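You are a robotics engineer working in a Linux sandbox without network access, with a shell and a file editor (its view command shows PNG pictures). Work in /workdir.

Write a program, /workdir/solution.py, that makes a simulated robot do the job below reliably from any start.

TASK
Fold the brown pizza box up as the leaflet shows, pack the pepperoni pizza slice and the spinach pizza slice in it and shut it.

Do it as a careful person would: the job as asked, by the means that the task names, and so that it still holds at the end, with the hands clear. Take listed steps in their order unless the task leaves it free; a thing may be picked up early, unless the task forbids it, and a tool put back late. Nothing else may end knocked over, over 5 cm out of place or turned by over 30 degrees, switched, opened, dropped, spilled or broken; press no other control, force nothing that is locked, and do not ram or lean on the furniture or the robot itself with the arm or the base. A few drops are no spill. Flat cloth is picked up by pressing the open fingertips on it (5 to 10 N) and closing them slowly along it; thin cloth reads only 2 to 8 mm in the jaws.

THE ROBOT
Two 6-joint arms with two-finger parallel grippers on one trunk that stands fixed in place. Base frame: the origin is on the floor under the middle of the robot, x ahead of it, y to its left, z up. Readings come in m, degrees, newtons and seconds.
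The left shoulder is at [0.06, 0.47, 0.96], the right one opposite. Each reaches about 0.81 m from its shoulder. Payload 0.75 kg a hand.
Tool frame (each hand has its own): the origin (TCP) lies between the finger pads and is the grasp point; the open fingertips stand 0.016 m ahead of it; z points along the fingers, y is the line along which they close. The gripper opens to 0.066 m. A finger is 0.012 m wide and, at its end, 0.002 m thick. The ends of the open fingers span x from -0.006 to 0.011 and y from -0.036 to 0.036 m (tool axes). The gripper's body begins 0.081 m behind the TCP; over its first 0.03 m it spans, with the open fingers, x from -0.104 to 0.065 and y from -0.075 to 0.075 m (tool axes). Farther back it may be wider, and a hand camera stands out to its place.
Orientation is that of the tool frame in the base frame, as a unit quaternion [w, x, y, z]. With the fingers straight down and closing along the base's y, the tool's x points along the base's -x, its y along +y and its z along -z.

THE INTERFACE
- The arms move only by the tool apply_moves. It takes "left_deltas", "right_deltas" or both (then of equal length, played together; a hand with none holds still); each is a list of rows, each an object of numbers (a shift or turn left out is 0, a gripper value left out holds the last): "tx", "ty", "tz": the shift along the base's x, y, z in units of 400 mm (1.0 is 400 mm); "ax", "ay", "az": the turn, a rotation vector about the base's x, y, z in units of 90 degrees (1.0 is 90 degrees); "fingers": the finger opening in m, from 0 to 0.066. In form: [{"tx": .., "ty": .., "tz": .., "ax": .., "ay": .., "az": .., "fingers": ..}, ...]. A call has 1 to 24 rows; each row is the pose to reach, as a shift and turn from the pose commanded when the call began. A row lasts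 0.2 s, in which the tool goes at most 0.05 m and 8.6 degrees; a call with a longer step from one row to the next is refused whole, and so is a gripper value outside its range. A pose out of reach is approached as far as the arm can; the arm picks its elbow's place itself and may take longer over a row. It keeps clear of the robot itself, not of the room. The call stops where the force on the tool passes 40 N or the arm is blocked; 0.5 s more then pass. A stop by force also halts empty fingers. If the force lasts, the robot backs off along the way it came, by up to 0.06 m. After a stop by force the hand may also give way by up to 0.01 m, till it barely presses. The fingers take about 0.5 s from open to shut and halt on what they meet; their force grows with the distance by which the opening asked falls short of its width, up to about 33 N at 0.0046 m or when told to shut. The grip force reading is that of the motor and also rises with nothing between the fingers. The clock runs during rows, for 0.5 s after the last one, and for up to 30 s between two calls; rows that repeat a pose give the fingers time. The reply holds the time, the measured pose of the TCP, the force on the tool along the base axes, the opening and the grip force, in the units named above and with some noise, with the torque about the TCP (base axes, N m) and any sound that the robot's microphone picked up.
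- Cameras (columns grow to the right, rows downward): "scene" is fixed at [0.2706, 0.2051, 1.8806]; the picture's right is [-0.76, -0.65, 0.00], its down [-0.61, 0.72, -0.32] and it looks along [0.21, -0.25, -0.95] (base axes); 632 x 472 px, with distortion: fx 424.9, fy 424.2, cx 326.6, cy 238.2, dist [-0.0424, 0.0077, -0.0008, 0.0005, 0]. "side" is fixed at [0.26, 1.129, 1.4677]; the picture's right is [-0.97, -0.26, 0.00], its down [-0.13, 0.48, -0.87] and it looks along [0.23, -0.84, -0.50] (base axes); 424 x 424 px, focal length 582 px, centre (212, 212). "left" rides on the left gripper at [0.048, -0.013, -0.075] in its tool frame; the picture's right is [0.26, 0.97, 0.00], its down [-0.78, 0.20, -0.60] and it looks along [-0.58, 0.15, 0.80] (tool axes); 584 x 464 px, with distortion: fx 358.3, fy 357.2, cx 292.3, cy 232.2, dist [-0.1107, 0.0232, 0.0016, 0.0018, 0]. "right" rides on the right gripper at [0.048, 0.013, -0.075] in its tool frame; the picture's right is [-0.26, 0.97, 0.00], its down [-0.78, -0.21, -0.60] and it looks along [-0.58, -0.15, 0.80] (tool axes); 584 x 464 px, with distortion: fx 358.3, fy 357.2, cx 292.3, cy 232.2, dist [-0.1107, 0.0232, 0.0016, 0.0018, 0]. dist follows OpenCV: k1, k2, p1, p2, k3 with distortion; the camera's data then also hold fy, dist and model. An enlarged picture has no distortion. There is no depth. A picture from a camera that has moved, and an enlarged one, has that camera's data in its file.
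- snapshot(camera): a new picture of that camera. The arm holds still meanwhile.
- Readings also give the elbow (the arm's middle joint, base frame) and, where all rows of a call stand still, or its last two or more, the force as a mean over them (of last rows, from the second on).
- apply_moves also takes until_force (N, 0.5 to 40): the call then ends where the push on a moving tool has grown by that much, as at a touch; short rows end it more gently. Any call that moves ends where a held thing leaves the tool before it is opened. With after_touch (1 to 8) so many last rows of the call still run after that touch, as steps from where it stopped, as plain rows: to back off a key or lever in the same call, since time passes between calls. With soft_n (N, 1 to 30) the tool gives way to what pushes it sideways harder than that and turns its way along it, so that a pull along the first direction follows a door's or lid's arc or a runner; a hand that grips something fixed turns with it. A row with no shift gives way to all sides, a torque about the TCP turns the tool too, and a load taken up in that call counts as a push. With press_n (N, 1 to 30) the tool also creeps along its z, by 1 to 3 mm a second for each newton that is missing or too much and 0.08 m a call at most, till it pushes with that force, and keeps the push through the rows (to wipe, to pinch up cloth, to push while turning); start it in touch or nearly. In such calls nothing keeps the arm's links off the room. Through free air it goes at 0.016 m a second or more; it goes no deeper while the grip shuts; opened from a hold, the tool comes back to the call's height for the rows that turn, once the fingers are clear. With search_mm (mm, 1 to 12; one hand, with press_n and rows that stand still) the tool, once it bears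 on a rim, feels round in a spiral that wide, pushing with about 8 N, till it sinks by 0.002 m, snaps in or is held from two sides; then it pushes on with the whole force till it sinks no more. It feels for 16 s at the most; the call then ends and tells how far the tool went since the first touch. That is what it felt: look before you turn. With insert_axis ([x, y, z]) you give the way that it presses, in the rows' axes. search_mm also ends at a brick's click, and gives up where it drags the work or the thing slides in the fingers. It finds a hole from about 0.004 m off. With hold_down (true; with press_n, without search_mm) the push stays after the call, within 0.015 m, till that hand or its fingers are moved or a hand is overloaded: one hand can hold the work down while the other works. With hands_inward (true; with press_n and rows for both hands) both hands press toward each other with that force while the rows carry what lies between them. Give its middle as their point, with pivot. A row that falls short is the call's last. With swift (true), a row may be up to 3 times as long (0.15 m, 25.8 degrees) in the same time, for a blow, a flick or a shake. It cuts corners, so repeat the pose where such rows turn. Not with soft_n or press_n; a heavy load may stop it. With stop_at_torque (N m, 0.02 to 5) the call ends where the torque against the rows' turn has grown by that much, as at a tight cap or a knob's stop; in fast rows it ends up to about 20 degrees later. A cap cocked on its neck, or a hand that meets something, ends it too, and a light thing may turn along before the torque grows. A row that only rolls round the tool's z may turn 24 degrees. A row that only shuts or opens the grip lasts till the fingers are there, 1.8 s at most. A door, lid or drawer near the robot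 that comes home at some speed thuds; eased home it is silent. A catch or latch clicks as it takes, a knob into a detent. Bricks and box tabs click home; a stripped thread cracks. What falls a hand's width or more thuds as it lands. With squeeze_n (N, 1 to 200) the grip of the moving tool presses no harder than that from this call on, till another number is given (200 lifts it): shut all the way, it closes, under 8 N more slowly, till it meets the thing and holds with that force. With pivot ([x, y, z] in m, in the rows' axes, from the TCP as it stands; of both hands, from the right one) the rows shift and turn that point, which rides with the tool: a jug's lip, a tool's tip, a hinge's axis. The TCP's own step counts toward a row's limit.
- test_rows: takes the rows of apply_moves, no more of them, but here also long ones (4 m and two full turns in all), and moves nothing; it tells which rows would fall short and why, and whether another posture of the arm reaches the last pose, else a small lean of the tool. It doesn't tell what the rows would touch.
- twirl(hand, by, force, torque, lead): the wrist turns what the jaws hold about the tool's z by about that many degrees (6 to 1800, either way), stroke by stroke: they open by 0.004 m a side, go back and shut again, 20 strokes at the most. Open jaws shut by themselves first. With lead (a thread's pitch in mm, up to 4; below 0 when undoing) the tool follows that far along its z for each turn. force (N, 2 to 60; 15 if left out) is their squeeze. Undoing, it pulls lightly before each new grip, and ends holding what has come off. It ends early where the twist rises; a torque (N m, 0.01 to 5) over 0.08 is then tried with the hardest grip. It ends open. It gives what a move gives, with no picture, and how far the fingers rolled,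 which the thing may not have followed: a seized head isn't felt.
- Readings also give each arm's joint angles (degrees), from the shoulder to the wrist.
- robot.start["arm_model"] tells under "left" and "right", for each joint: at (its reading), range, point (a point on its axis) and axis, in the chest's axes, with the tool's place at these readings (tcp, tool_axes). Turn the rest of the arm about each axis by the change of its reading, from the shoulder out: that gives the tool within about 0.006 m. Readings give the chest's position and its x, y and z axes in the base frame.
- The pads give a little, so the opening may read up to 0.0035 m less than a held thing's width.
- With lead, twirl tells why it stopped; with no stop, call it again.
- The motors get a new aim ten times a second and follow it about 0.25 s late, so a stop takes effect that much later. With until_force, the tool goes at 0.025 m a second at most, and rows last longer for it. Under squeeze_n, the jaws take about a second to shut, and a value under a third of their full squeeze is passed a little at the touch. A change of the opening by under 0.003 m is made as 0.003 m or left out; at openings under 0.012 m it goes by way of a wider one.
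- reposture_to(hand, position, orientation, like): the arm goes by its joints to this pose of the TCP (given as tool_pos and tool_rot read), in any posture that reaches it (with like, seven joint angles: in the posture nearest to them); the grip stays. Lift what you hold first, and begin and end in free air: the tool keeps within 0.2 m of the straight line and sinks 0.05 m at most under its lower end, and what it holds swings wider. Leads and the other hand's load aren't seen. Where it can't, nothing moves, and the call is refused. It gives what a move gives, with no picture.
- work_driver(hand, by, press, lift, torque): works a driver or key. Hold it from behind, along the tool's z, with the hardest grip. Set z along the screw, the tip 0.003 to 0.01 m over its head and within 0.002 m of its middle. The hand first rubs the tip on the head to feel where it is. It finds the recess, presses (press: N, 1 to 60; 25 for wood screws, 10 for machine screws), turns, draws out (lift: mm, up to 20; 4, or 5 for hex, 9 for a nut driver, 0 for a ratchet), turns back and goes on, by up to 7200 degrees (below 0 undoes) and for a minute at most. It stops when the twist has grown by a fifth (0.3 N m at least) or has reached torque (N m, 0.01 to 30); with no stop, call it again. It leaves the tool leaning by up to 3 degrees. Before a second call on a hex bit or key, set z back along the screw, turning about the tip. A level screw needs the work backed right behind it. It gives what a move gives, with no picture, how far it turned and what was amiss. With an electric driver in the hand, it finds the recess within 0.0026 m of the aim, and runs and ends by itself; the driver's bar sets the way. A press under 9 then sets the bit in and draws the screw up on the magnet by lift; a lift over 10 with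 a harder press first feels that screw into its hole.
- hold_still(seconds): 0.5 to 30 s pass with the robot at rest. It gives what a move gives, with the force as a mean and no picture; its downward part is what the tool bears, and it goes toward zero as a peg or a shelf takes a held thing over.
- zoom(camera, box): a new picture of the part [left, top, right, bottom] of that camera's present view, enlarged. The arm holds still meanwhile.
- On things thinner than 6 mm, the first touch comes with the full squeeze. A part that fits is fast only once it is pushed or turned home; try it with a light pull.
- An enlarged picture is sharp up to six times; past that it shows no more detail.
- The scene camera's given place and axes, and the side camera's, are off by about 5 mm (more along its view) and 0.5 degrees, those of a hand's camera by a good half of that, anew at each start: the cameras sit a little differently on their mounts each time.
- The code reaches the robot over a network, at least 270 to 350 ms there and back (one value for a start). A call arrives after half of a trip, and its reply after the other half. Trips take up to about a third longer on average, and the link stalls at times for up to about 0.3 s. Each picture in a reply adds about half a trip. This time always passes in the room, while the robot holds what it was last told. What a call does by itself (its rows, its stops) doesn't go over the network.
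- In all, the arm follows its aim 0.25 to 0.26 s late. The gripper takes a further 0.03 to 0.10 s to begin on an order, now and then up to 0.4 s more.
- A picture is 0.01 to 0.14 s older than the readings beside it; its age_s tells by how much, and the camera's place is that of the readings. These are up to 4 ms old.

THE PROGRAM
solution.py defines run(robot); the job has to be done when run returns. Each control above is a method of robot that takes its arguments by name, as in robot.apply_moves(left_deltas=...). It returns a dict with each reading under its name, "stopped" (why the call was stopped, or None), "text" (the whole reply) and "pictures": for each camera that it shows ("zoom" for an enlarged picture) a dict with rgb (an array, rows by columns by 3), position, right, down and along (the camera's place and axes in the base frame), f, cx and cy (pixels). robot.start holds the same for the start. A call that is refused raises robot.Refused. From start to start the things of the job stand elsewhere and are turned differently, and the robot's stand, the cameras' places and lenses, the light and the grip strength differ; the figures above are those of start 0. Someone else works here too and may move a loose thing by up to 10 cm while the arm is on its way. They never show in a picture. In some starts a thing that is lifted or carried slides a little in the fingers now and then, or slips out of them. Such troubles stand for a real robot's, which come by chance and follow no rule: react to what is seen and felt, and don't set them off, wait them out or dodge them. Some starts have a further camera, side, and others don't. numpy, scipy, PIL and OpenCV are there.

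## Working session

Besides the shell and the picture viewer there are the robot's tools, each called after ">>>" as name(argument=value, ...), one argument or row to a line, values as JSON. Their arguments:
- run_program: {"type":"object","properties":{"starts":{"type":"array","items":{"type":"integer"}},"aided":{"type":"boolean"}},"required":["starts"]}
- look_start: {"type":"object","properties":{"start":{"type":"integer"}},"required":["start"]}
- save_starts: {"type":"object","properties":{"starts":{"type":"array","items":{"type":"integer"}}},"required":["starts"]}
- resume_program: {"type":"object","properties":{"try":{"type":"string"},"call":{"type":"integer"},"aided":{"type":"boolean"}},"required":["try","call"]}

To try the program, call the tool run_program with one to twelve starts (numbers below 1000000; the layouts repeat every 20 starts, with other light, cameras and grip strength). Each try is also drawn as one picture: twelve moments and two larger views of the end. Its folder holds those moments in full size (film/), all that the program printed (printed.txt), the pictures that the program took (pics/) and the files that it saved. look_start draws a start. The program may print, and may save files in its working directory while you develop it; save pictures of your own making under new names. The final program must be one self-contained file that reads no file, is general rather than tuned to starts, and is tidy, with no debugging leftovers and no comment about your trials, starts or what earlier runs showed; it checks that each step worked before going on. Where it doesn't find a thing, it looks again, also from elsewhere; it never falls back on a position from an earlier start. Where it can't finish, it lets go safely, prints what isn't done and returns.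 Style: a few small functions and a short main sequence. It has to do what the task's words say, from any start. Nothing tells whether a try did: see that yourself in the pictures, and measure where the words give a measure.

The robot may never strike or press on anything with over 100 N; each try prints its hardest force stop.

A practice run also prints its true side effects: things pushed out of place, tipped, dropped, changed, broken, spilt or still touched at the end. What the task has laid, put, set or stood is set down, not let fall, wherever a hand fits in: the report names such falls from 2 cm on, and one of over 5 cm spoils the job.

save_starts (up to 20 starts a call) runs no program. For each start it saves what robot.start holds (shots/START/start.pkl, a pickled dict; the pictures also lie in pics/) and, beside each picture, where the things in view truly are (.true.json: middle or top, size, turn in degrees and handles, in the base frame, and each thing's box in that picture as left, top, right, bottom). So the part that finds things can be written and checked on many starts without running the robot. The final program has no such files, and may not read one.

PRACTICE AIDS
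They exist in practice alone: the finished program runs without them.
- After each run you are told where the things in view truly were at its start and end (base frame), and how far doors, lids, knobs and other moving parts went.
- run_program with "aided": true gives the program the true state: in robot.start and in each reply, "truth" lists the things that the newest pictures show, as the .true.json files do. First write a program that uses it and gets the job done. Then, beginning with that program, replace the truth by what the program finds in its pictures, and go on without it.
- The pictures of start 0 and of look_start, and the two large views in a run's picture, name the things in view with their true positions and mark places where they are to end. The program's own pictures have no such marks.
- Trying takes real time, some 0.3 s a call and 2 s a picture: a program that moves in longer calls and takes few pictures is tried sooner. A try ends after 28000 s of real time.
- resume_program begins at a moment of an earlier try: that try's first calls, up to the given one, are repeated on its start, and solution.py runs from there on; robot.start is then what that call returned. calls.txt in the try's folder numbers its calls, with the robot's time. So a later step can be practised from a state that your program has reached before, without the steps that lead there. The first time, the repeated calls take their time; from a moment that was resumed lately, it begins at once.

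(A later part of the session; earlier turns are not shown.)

```bash
cd /workdir && ls && ls src dev && wc -l src/*.py && cat src/a_arm.py
```

```text
__pycache__
dev
pics
runs
shots
solution.py
src
start0
dev:
an1.py
an10.py
an11.py
an12.py
an13.py
an14.py
an15.py
an16.py
an17.py
an18.py
an2.py
an3.py
an4.py
an5.py
an6.py
an7.py
an8.py
an9.py
box.py
dbg.py
dbg2.py
e1.py
e10.py
e11.py
e12.py
e13.py
e14.py
e15.py
e16.py
e17.py
e18.py
e19.py
e2.py
e20.py
e21.py
e22.py
e23.py
e24.py
e25.py
e26.py
e27.py
e28.py
e29.py
e3.py
e30.py
e31.py
e32.py
e4.py
e5.py
e6.py
e7.py
e8.py
e9.py
flat.py
job.py
l.sh
lib.py
lib1.py
mk.sh
mk2.sh
mock.py
mock2.py
mont.py
off.py
off2.py
s12.py

src:
a_arm.py
b_box.py
c_sight.py
d_job.py
e_fold.py
f_shut.py
  316 src/a_arm.py
  114 src/b_box.py
  155 src/c_sight.py
    6 src/d_job.py
   14 src/e_fold.py
   75 src/f_shut.py
  680 total
"""Folds the pizza box, packs the two slices in it and shuts it."""
import re
from dataclasses import dataclass, field, replace

import cv2
import numpy as np
from scipy.ndimage import gaussian_filter, map_coordinates
from scipy.optimize import least_squares
from scipy.spatial.transform import Rotation

TABLE = .74                        # height of the table top
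TIP = .016                         # the fingertips stand this far ahead of the TCP
OPEN = .066
UP = np.array([0., 0, 1])
SIDES = {'left': 1, 'right': -1}
FLIPS = 1, -1                      # a hand can do most things either way round


class Failed(Exception):
    """A step that did not work."""


# ---------------------------------------------------------------- geometry (metres and degrees)

def vec(*values):
    return np.array(values, float)


def turn(rotation_vector):
    return cv2.Rodrigues(np.radians(np.array(rotation_vector, float)))[0]


def turn_z(angle):
    return turn([0, 0, angle])


def angle_of(R):
    return np.degrees(Rotation.from_matrix(R).as_rotvec())


def frame(z, y):
    """The tool's axes, from the way that the fingers point and the line along which they close."""
    z = z / np.linalg.norm(z)
    y = y - z * (y @ z)
    y = y / np.linalg.norm(y)
    return np.c_[np.cross(y, z), y, z]


def slanted(bearing, steep, roll=0):
    """Fingers that point down toward a bearing; unrolled, they are side by side."""
    return turn_z(bearing) @ turn([0, 90 + steep, 0]) @ turn_z(roll)


@dataclass(frozen=True)
class Pose:
    """An aim for a hand: the TCP, the tool's axes, the opening (None keeps it) and the force to lean on with."""
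    p: np.ndarray
    R: np.ndarray
    fingers: float = None
    push: np.ndarray = field(default_factory=lambda: np.zeros(3))

    def but(self, **changes):
        return replace(self, **changes)

    def away(self, up=0., back=0.):
        return Pose(self.p + up * UP - back * self.R[:, 2], self.R, self.fingers)

    def toward(self, other, share):
        return Pose(self.p + share * (other.p - self.p), turn(share * angle_of(other.R @ self.R.T)) @ self.R,
                    other.fingers, self.push + share * (other.push - self.push))

    def steps_to(self, other, step, degrees):
        return int(np.ceil(max(np.linalg.norm(other.p - self.p) / step, np.linalg.norm(other.push - self.push) / 3,
                               np.linalg.norm(angle_of(other.R @ self.R.T)) / degrees, .01)))


def tips_at(point, R, fingers=None, side=0):
    """The pose that has the tip of one finger (side -1 or 1), or the middle between the tips, at a point."""
    return Pose(point - R @ vec(0, side * (fingers or 0) / 2, TIP), R, fingers)


# ---------------------------------------------------------------- the arms

JOINTS = [0, 1, 3, 4, 5, 6]
STIFFNESS = vec(72, 220, 170, 60, 65, 12)      # N m per radian
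SAG = vec(0, 2.3, 1.7, 2, 1, 0)                # degrees for each metre of the hand's lever
LAG = vec([.12, .15, .35, .2, .22, .15], [0, 1.4, .35, .5, .6, 0])    # friction: degrees, and more by the lever
# How far off the readings may be: joints (degrees), shoulder (mm, degrees), camera mount (mm, degrees).
FLAWS = vec(1.2, .8, .8, 2.5, 2.5, 2.5, 12, 12, 4, .5, .5, 3, 3, 3, .4, .4, .4)
HULL = vec(*[(x, y, z) for z in (-.081, -.111) for x, w in ((.02, .075), (-.02, .075), (-.104, .025)) for y in (w, -w)],
           (.062, 0, -.065), (.035, 0, -.2), (-.035, 0, -.2), (0, .035, -.2), (0, -.035, -.2))
TRUNK = vec([-1, -1, 0], [.184, 1, .839])
WRISTS = [(0, bend, roll) for bend in (50, -50) for roll in (100, -100)] + \
         [(twist, bend, 0) for bend in (50, -50) for twist in (90, -90)]


class Arm:
    """One arm: where its hand truly is, and what to tell the soft joints so that it comes to a pose."""

    def __init__(self, name, start):
        model = start['arm_model'][name]
        self.name, self.flaws = name, np.zeros(len(FLAWS))
        self.axis, self.point, self.zero, self.range = (vec(*model[key])[JOINTS] for key in ('axis', 'point', 'at', 'range'))
        self.axis /= np.linalg.norm(self.axis, axis=1)[:, None]
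        self.point += start['chest position']
        self.tool = vec(*model['tcp']) + start['chest position'], Rotation.from_matrix(vec(*model['tool_axes']).T).as_matrix()
        self.read(start)
        self.sent = self.reading
        self.restart(self.width)

    def read(self, reply):
        position, rotation, joints, self.width = (reply[f'{self.name}_{key}'] for key in (
            'tool_pos', 'tool_rot', 'joint angles', 'gripper_width'))
        self.joints = vec(*joints)[JOINTS]
        self.reading = Pose(vec(*position), Rotation.from_quat(np.roll(rotation, -1)).as_matrix())

    def restart(self, fingers):
        """Takes the present pose for the aim."""
        self.aim, self.q, self.drift = self.pose.but(fingers=fingers), self.joints.copy(), np.zeros(6)

    @property
    def pose(self):
        p, R, _ = self.true(self.joints)
        return Pose(p + self.reading.p - self.chain(self.joints)[0], R)

    def chain(self, q):
        """The TCP, the tool's axes and their change per degree of each joint, as the robot reckons them."""
        R, t, axes, points = np.eye(3), np.zeros(3), [], []
        for axis, point, angle in zip(self.axis, self.point, q - self.zero):
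            axes.append(R @ axis)
            points.append(R @ point + t)
            Q = turn(axis * angle)
            t, R = t + R @ (point - Q @ point), R @ Q
        p = R @ self.tool[0] + t
        return p, R @ self.tool[1], np.c_[np.radians(np.cross(axes, p - points)), axes].T

    def true(self, q):
        p, R, J = self.chain(q + self.flaws[:6])
        Q, shoulder = turn([*self.flaws[9:11], 0]), self.point[1]
        return shoulder + Q @ (p - shoulder) + self.flaws[6:9] / 1000, Q @ R, J

    def solve(self, pose, q):
        """The joint angles near q for a pose, or None where it is out of reach."""
        weight, (low, high) = vec(1, 1, 1, .003, .003, .003), self.range.T
        for _ in range(30):
            p, R, J = self.true(q)
            miss, J = np.r_[pose.p - p, angle_of(pose.R @ R.T)] * weight, J * weight[:, None]
            if np.linalg.norm(miss) < 1e-4:
                break
            step = np.linalg.solve(J.T @ J + 2e-8 * np.eye(6), J.T @ miss)
            q = np.clip(q + step * min(1, 20 / abs(step).max()), low, high)
        return q if np.linalg.norm(miss) < .001 else None

    def command(self, pose):
        """The pose to send, allowing for the joints' offsets, sag and friction and for the push that is wanted."""
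        q = self.solve(pose, self.q)
        if q is None:
            raise Failed(f'the {self.name} hand does not reach {pose.p.round(2)}')
        self.drift, self.q = np.clip(self.drift + (q - self.q) / .15, -1, 1), q
        J = np.degrees(self.chain(q)[2][:3])
        lead = SAG * J[2] + (LAG[0] + LAG[1] * abs(J[2])) * self.drift + np.degrees(J.T @ pose.push / STIFFNESS)
        return Pose(*self.chain(np.clip(q + lead, *self.range.T))[:2], pose.fingers)

    def shortfall(self):
        """The force that would take the hand the rest of the way to its aim."""
        J = np.degrees(self.chain(self.q)[2][:3])
        return np.linalg.solve(J / STIFFNESS @ J.T, self.aim.p - self.pose.p)

    def posture(self, path, obstacles):
        """How well the arm can follow a path, and the joint angles to begin it with (None if it cannot)."""
        poses, best = path[:1], (-np.inf, None)
        for a, b in zip(path, path[1:]):
            n = a.steps_to(b, .04, 8)
            poses += [a.toward(b, (i + 1) / n) for i in range(n)]
        body = np.vstack([pose.p + HULL @ pose.R.T for pose in poses])
        if any(((body > low) & (body < high)).all(1).any() for low, high in obstacles):
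            return best
        wrist = poses[0].p - .2 * poses[0].R[:, 2] - self.point[1]
        swing = np.degrees(np.arctan2(wrist[1], wrist[0]) - np.arctan2(-self.axis[1, 0], self.axis[1, 1]))
        for seed in WRISTS:
            track = [np.r_[self.zero[0] + swing * self.axis[0, 2], 30, 80, seed]]
            for pose in poses:
                track.append(self.solve(pose, track[-1]))
                if track[-1] is None:
                    break
            else:
                track = vec(*track[1:])
                room = np.minimum(track - self.range[:, 0], self.range[:, 1] - track).min(0) / [10, 3, 3, 12, 6, 12]
                calm = 25 / (1 + abs(np.diff(track, axis=0, prepend=track[:1])).max())
                score = min(room.min(), calm, 2) - abs(track[0] - self.q).sum() / 2000
                best = max(best, (score, track[0]), key=lambda option: option[0])
        return best

    def row(self, pose):
        values = np.r_[(pose.p - self.sent.p) / .4, angle_of(pose.R @ self.sent.R.T) / 90]
        row = dict(zip(('tx', 'ty', 'tz', 'ax', 'ay', 'az'), values.tolist()))
        return row if pose.fingers is None else row | {'fingers': float(np.clip(pose.fingers, 0, OPEN))}


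class Body:
    """The link to the robot, and what its two hands have in common."""

    def __init__(self, robot):
        self.robot, self.heard = robot, ''
        self.hands = Hand('left', self), Hand('right', self)
        self.obstacles = [TRUNK]

    def ask(self, control, **arguments):
        try:
            return getattr(self.robot, control)(**arguments)
        except self.robot.Refused as refusal:
            raise Failed(f'the robot refused {control}: {refusal}')

    def call(self, control, sent, **arguments):
        """Runs a control that leaves the hands with these commands, unless it is stopped; tells why it was."""
        reply = self.ask(control, **arguments)
        for hand in self.hands:
            hand.read(reply)
            hand.sent = hand.reading if reply['stopped'] else sent.get(hand, hand.sent)
        self.heard += ' '.join(re.findall('heard:.*', reply['text']))
        return reply['stopped']

    def move(self, paths, step=.03, degrees=6, wait=0., squeeze=None):
        """Moves hands together through their lists of poses, and waits at the end for some seconds."""
        rows = []
        for aims in zip(*paths.values()):
            legs = [(hand, hand.aim, aim) for hand, aim in zip(paths, aims)]
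            n = max(old.steps_to(new, step, degrees) for _, old, new in legs)
            rows += [{hand: hand.command(old.toward(new, (i + 1) / n)) for hand, old, new in legs} for i in range(n)]
            for hand, old, new in legs:
                hand.aim = new.but(fingers=old.fingers) if new.fingers is None else new
        self.play(rows + rows[-1:] * round(wait / .2), {'squeeze_n': squeeze} if squeeze else {})

    def follow(self, paths, force):
        """Keeps hands to their paths against a load, leaning on it as hard as is needed, up to this force."""
        pushes = {hand: hand.aim.push for hand in paths}
        for aims in zip(*paths.values()):
            for _ in range(3):
                self.move({hand: [aim.but(push=pushes[hand])] for hand, aim in zip(paths, aims)}, step=.005)
                for hand in paths:
                    push = pushes[hand] + .7 * hand.shortfall()
                    pushes[hand] = push * force / max(force, np.linalg.norm(push))
                if all(np.linalg.norm(hand.aim.p - hand.pose.p) < .003 for hand in paths):
                    break

    def play(self, rows, options):
        """Sends rows of poses. Card that slides in the fingers stops a call and slackens both arms: then it goes on."""
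        idle, slides = {}, 0
        while rows:
            last, part = {hand: hand.sent for hand in rows[0] | idle}, []
            while rows and len(part) < 24:
                row = idle | rows[0]
                n = max(last[hand].steps_to(row[hand], .047, 8.2) for hand in row)
                last = {hand: last[hand].toward(row[hand], 1 / n) for hand in row}
                part.append(last)
                rows = rows[n == 1:]
            commands = {hand: hand.sent.but(fingers=None) for hand in self.hands} | last
            deltas = {f'{hand.name}_deltas': [hand.row(row[hand]) for row in part] for hand in last}
            stop = self.call('apply_moves', commands, **deltas, **options)
            if stop and ('held thing' not in stop or slides > 8):
                raise Failed(f'a move was stopped: {stop}')
            if stop:
                idle, slides, rows = commands, slides + 1, part[int(re.search(r'\d+', stop)[0]) - 1:] + rows


class Hand(Arm):
    """Moves one arm along paths of true poses."""

    def __init__(self, name, body):
        super().__init__(name, body.robot.start)
        self.body, self.free_air = body, TABLE + .15

    def move(self, path, **how):
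        self.body.move({self: path if isinstance(path, list) else [path]}, **how)

    def grip(self, width, squeeze=None, wait=.8):
        """Sets the fingers where the hand is, and gives the opening that they come to."""
        self.move(self.aim.but(fingers=width), squeeze=squeeze, wait=wait)
        return self.width

    def release(self, width):
        self.grip(width, wait=.4)
        self.move(self.aim.away(back=.06), step=.025)

    def lift(self):
        self.move([self.aim.away(), self.aim.away(.08)], step=.025)

    def aloft(self, pose):
        return pose.away(max(0, self.free_air - pose.p[2]))

    def rise(self):
        """Goes straight up toward free air, as far as the arm reaches."""
        for up in np.arange(self.free_air - self.aim.p[2], .005, -.02):
            if self.solve(self.aim.away(up), self.q) is not None:
                return self.move(self.aim.away(up))

    def begin(self, ways):
        """Of several ways to do a thing, each a list of paths, takes the one that suits the arm and goes above its start."""
        postures = [self.posture(sum(way, [self.aloft(way[0][0])]), self.body.obstacles) for way in ways]
        (_, q), way = max(zip(postures, ways), key=lambda option: option[0][0])
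        if q is None:
            raise Failed(f'the {self.name} hand has no way to {way[0][0].p.round(2)}')
        self.rise()
        p, R, _ = self.chain(q)
        stop = self.body.call('reposture_to', {self: Pose(p, R)}, hand=self.name, position=p.tolist(), like=np.insert(q, 2, 0).tolist(),
                              orientation=np.roll(Rotation.from_matrix(R).as_quat(), 1).tolist())
        if stop:
            raise Failed(f'the {self.name} arm was stopped on its way: {stop}')
        self.aim, self.q, self.drift = self.aloft(way[0][0]).but(fingers=self.aim.fingers), q, np.sign(q - self.q)
        return way

    def park(self):
        """Takes the hand out of the scene camera's view of the work."""
        spot = Pose(vec(.28, .64 * SIDES[self.name], 1.03), slanted(0, 90))
        if np.linalg.norm(self.aim.p - spot.p) > .08:
            self.begin([[[spot]]])
```

```bash
cd /workdir && cat src/b_box.py src/d_job.py src/e_fold.py src/f_shut.py
```

```text
# ---------------------------------------------------------------- the things

def mirrored(half):
    return half + [(-x, y) for x, y in half[::-1]]


def blank_panels():
    """The blank in mm, from the middle of its base, y toward the front wall: parent, hinge (point, axis), outline."""
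    panels = {
        'base': (None, None, mirrored([(91.5, -96.7), (91.5, 96.5)])),
        'front wall': ('base', (0, 96.5, 1, 0), mirrored([(92.9, 96.5), (92.9, 144.6)])),
        'wall top': ('front wall', (0, 144.6, 1, 0), mirrored([(88.5, 144.6), (88.5, 151.4)])),
        'inner wall': ('wall top', (0, 151.4, 1, 0), mirrored([(88.5, 151.4), (85.1, 196.7)])),
        'back wall': ('base', (0, -96.7, -1, 0), mirrored([(91.5, -144.8), (91.5, -96.7)])),
        'lid': ('back wall', (0, -144.8, -1, 0), mirrored([(87.3, -327.5), (87.3, -144.8)])),
        'flap': ('lid', (0, -327.5, -1, 0), mirrored([(69.8, -367.3), (81.6, -327.5)])),
    }
    for side, k in SIDES.items():
        for name, parent, (x, y, ax, ay), corners in (
                ('side', 'base', (91.5, 0, 0, -1), [(91.5, -93.4), (139.6, -93.4), (139.6, 93.4), (91.5, 93.4)]),
                ('front ear', f'{side} side', (0, 93.4, 1, 0),
                 [(95.1, 93.4), (137.4, 93.4), (137.4, 132.6), (127.4, 152.3), (95.1, 152.3)]),
                ('back ear', f'{side} side', (0, -93.4, -1, 0),
                 [(95.1, -148.7), (127.2, -148.7), (137.3, -129.3), (137.3, -93.4), (95.1, -93.4)]),
                ('wing', 'lid', (87.3, 0, 0, -1),
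                 [(87.3, -321.7), (126.6, -305.7), (126.6, -195.5), (119, -180), (110.7, -167), (96.7, -154.4), (87.3, -151.5)]),
                ('tab', 'inner wall', (0, 0, 0, 0), [(67.7, 196.7), (65.3, 199.7), (35, 199.7), (32.7, 196.7)])):
            panels[f'{side} {name}'] = parent, (k * x, y, ax, k * ay), [(k * u, v) for u, v in corners]
    return panels


PANELS = blank_panels()
CARD = 3                           # mm
SLABS = {name: vec(*[(x, y, z) for z in (CARD / 2, -CARD / 2) for x, y in panel[2]]) / 1000 for name, panel in PANELS.items()}
SLICE = vec(.1, .052, .022)
CHEESE = vec(*[(x, y, 0) for x, y in mirrored([(45.5, -21.5), (45.5, 21.5)])]) / 1000
BOARD = TABLE + .012


@dataclass(frozen=True)
class Thing:
    """Something that lies level: its middle and how it is turned."""
    x: float
    y: float
    yaw: float
    z: float = TABLE
    folds: dict = field(default_factory=dict)

    def at(self, x, y, yaw):
        return replace(self, x=x, y=y, yaw=yaw)

    def bent(self, folds):
        return replace(self, folds=self.folds | folds)

    def angle(self, panel):
        return self.folds.get(panel, 0.)

    def point(self, x=0., y=0., z=0.):
        """The place of a point that is given in mm in the thing's own axes."""
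        return vec(self.x, self.y, self.z) + turn_z(self.yaw) @ vec(x, y, z) / 1000

    def off(self, other):
        """How far, at most, its main part lies from that of another."""
        return np.hypot(self.x - other.x, self.y - other.y) + .1 * np.radians(abs(self.yaw - other.yaw))


class Slice(Thing):
    def solids(self):
        return [self.point(z=SLICE[2] * 1000) + CHEESE @ turn_z(self.yaw).T]

    @staticmethod
    def tint(r, g, b):
        """Higher on the cheese than on the rim of sauce round it."""
        return np.clip(np.log(g / r), -1.1, -.3)


class Box(Thing):
    def place(self, panel):
        """The turn and the shift that take a panel from its place in the flat blank to where it is."""
        parent, hinge, _ = PANELS[panel]
        if parent is None:
            return turn_z(self.yaw), self.point(z=CARD / 2)
        R, t = self.place(parent)
        Q, pivot = turn(vec(*hinge[2:], 0) * self.angle(panel)), vec(*hinge[:2], 0) / 1000
        return R @ Q, t + R @ (pivot - Q @ pivot)

    def on(self, panel, x, y, z=0.):
        """The place of a point of a panel, given in mm as in the flat blank."""
        R, t = self.place(panel)
        return t + R @ vec(x, y, z) / 1000

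    def hold(self, panel, angle, xy, along, flip):
        """Fingers on the two faces of a panel that is folded this far; their tips are at xy and point along."""
        box = self.bent({panel: angle})
        R = box.place(panel)[0]
        return tips_at(box.on(panel, *xy), frame(R @ vec(*along, 0), flip * R[:, 2]))

    def facing(self, bearing, steep, roll=0):
        return slanted(self.yaw + bearing, steep, roll)

    def swung(self, total):
        """The box with its lid brought round this far from lying flat; the back wall takes its share."""
        wall = min(89., .68 * total)
        return self.bent({'back wall': wall, 'lid': total - wall})

    def solids(self):
        return [t + SLABS[panel] @ R.T for panel in PANELS for R, t in [self.place(panel)]]

    @staticmethod
    def tint(r, g, b):
        """Higher on brown card than on the table and the floor."""
        return np.log(r * r / (g * b))


class Job:
    def __init__(self, robot):
        self.body = Body(robot)
        self.left, self.right = self.body.hands


# ---------------------------------------------------------------- folding

def press(job, hand, point, bearing, steep, rolls, opening, force):
    """Holds the card down with the fingertips."""
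    downs = [tips_at(job.box.point(*point), job.box.facing(bearing, steep, roll), opening) for roll in rolls]
    above, [down] = hand.begin([[[down.away(.07), down.away(.015)], [down]] for down in downs])
    hand.move(above)
    hand.move([down, down.but(push=-force * UP)], step=.008)


def hold_ridge(job):
    press(job, job.right, (-15, 93, 51), -90, 60, [180], .06, 12)


# ---------------------------------------------------------------- packing and shutting

def pack(job, piece, X):
    """Lays a slice lengthwise in the box, X mm from its middle."""
    def way(steep, flip):
        def astride(point, bearing):
            R = slanted(bearing, steep, 90 - 90 * flip)
            return tips_at(point - R[:, 2] * .005 / R[2, 2], R)
        take, put = astride(piece.point(z=10), piece.yaw), astride(job.box.point(X, -5, 14), job.box.yaw - 90)
        return [take.away(.06).but(fingers=OPEN)], [take], [take.away(.09), put.away(.1)], [put]

    hand = job.right
    above, take, carry, put = hand.begin([way(steep, flip) for steep in (75, 62, 50) for flip in FLIPS])
    hand.move(above)
    hand.move(take, step=.015)
    hand.grip(0, squeeze=4, wait=1.6)
    hand.move(carry[0], step=.015)
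    hand.move(carry[1])
    hand.move(put, step=.012)
    hand.grip(.062)
    hand.lift()


def astride_wing(box, total, flip, pinch=0., clear=0.):
    """One finger on the raised lid and the other beside its far wing, which it presses in as the pinch goes to 1."""
    box, pitch = box.swung(total), np.clip(total - 35, 10, 40) + 90 - total
    axes = box.place('lid')[0] @ turn([0, np.interp(total, (50, 120), (0, 22)) + 8 * pinch, 0])
    R = frame(axes @ turn([-pitch, 0, 0])[:, 2], flip * axes[:, 0])
    tip = box.on('lid', -46, -280, -1.5 - clear - 6 * abs(np.sin(np.radians(pitch))))
    return tips_at(tip, R, OPEN - .027 * pinch, flip).but(push=wing_push(box, pinch))


def wing_push(box, pinch):
    return turn_z(box.yaw) @ vec(WING_FORCE * np.clip((pinch - .25) / .75, 0, 1), 0, 0)


def beside_wing(box, total, flip, pinch=0.):
    """Shut fingers beside the near wing of the raised lid, which they press in as the pinch goes to 1."""
    tip = box.swung(total).on('lid', 108 - 24 * pinch, -280, 21)
    return tips_at(tip, box.facing(-150, 48, 90 - 90 * flip), 0.).but(push=-wing_push(box, pinch))


WING_FORCE = 6.5


def tuck_wings(job):
    """Swings the lid over, and lowers it with both wings pressed in, so that they go inside the side walls."""
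    box, left, right = job.box, job.left, job.right
    rest = box.angle('back wall') + box.angle('lid')
    stages = [(128, pinch) for pinch in np.linspace(0, 1, 9)] + [(total, 1) for total in (134, 140, 146, 152)] + \
             [(152, pinch) for pinch in (.75, .5, .25, 0)]

    def far(flip):
        under = astride_wing(box, rest, flip, clear=20)
        return ([under.away(back=.08), under] + [astride_wing(box, total, flip) for total in np.linspace(rest, 128, 7)],
                [astride_wing(box, total, flip, pinch) for total, pinch in stages], [astride_wing(box, 157, flip)])

    def near(flip):
        return ([beside_wing(box, 128, flip, -1.8).away(back=.04), beside_wing(box, 128, flip)],
                [beside_wing(box, total, flip, pinch) for total, pinch in stages])

    hold_ridge(job)
    swing, far_tuck, lower = left.begin([far(flip) for flip in FLIPS])
    left.move(swing, step=.02, wait=.4); mark(job, 'swung')
    right.move([right.aim.away(), right.aim.away(.02, .06).but(fingers=0), right.aim.away(.02, .12).but(fingers=0)]); mark(job, 'free')
    beside, near_tuck = right.begin([near(flip) for flip in FLIPS])
    right.move(beside, step=.02); mark(job, 'beside', 'right')
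    for a, b in ((0, 5), (5, 9), (9, 11), (11, 13), (13, 17)):
        job.body.move({left: far_tuck[a:b], right: near_tuck[a:b]}, step=.005); mark(job, f'{stages[b - 1]}')
    right.release(0)
    left.move(lower, step=.005); mark(job, 'lowered')
    left.release(OPEN); mark(job, 'off')
    job.box = box.swung(157)
```

>>> resume_program(
  try="051_start12",
  call=357,
  aided=true,
)

```text
start 12: the program ran to its end; ended at 689 s after 31 calls; force stops 0; side effects: pizza box lid is still touched; picture: runs/058_start12/film.png
truly, at the start (base frame, m): brown pizza box middle [0.466, 0.235, 0.741], turned -179.0 degrees; pepperoni pizza slice middle [0.537, -0.281, 0.763], turned -80.0 degrees; brown pizza box inside top [0.466, 0.233, 0.743], turned -179.0 degrees; spinach pizza slice middle [0.672, -0.264, 0.763], turned -87.0 degrees; brown pizza box right back ear middle [0.354, 0.111, 0.741], turned to 0.0 degrees (shut 90.0, open 0.0); brown pizza box right side middle [0.35, 0.232, 0.741], turned to 0.0 degrees (shut 90.0, open 0.0); brown pizza box back wall middle [0.469, 0.114, 0.741], turned to -0.0 degrees (shut 90.0, open 0.0); brown pizza box right lid wing middle [0.366, -0.008, 0.741], turned to 0.0 degrees (shut 90.0, open 0.0); brown pizza box lid middle [0.472, -0.002, 0.741], turned to 0.0 degrees (shut 90.0, open 0.0); brown pizza box right front ear middle [0.347, 0.354, 0.741], turned to -0.0 degrees (shut 90.0, open 0.0); brown pizza box left back ear middle [0.584, 0.117, 0.741], turned to 0.0 degrees (shut 90.0, open 0.0); brown pizza box front wall middle [0.463, 0.355, 0.741], turned to -0.0 degrees (shut 90.0, open 0.0); brown pizza box left side middle [0.582, 0.237, 0.741], turned to 0.0 degrees (shut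 90.0, open 0.0); brown pizza box wall top middle [0.462, 0.383, 0.741], turned to -0.0 degrees (shut 90.0, open 0.0); brown pizza box left lid wing middle [0.578, -0.002, 0.741], turned to 0.0 degrees (shut 90.0, open 0.0); brown pizza box lid flap middle [0.475, -0.113, 0.741], turned to 0.0 degrees (shut 90.0, open 0.0)
truly, at the end (base frame, m): brown pizza box middle [0.456, -0.027, 0.741], turned -7.0 degrees; pepperoni pizza slice middle [0.414, -0.012, 0.754], turned -5.0 degrees; brown pizza box inside top [0.456, -0.025, 0.743], turned -7.0 degrees; spinach pizza slice middle [0.495, -0.017, 0.754], turned -7.0 degrees; brown pizza box lid middle [0.466, 0.06, 0.876], turned to 33.6 degrees (shut 90.0, open 0.0); brown pizza box right lid wing middle [0.562, 0.034, 0.875], turned to 51.2 degrees (shut 90.0, open 0.0); brown pizza box right back ear middle [0.531, 0.057, 0.766], turned to 92.8 degrees (shut 90.0, open 0.0); brown pizza box lid flap middle [0.461, 0.017, 0.967], turned to 66.3 degrees (shut 90.0, open 0.0); brown pizza box back wall middle [0.468, 0.077, 0.764], turned to 71.7 degrees (shut 90.0, open 0.0); brown pizza box left lid wing middle [0.366, 0.057, 0.875], turned to 51.3 degrees (shut 90.0, open 0.0); brown pizza box left back ear middle [0.402, 0.074, 0.766], turned to 88.1 degrees (shut 90.0, open 0.0); brown pizza box right side middle [0.547, -0.037, 0.766], turned to 89.0 degrees (shut 90.0, open 0.0); brown pizza box left side middle [0.364, -0.016, 0.766], turned to 89.0 degrees (shut 90.0, open 0.0); brown pizza box wall top middle [0.445, -0.119, 0.79], turned to 86.5 degrees (shut 90.0, open 0.0); brown pizza box inner wall middle [0.445, -0.116, 0.766], turned to 92.6 degrees (shut 90.0, open 0.0); brown pizza box front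 wall middle [0.444, -0.123, 0.766], turned to 89.4 degrees (shut 90.0, open 0.0)
truly, parts that move: brown pizza box right back ear turns from 90 (shut) to 0 (open) degrees: 0 at the start, 0 to 102.1 on the way, 92.8 at the end; brown pizza box right side turns from 90 (shut) to 0 (open) degrees: 0 at the start, 0 to 89 on the way, 89 at the end; brown pizza box back wall turns from 90 (shut) to 0 (open) degrees: -0 at the start, -0 to 91 on the way, 71.7 at the end; brown pizza box right lid wing turns from 90 (shut) to 0 (open) degrees: 0 at the start, 0 to 65.3 on the way, 51.2 at the end; brown pizza box lid turns from 90 (shut) to 0 (open) degrees: 0 at the start, 0 to 49.3 on the way, 33.6 at the end; brown pizza box right front ear turns from 90 (shut) to 0 (open) degrees: -0 at the start, -0 to -0 on the way, -0 at the end; brown pizza box left back ear turns from 90 (shut) to 0 (open) degrees: 0 at the start, 0 to 101.7 on the way, 88.1 at the end; brown pizza box front wall turns from 90 (shut) to 0 (open) degrees: -0 at the start, -0 to 89.4 on the way, 89.4 at the end
```

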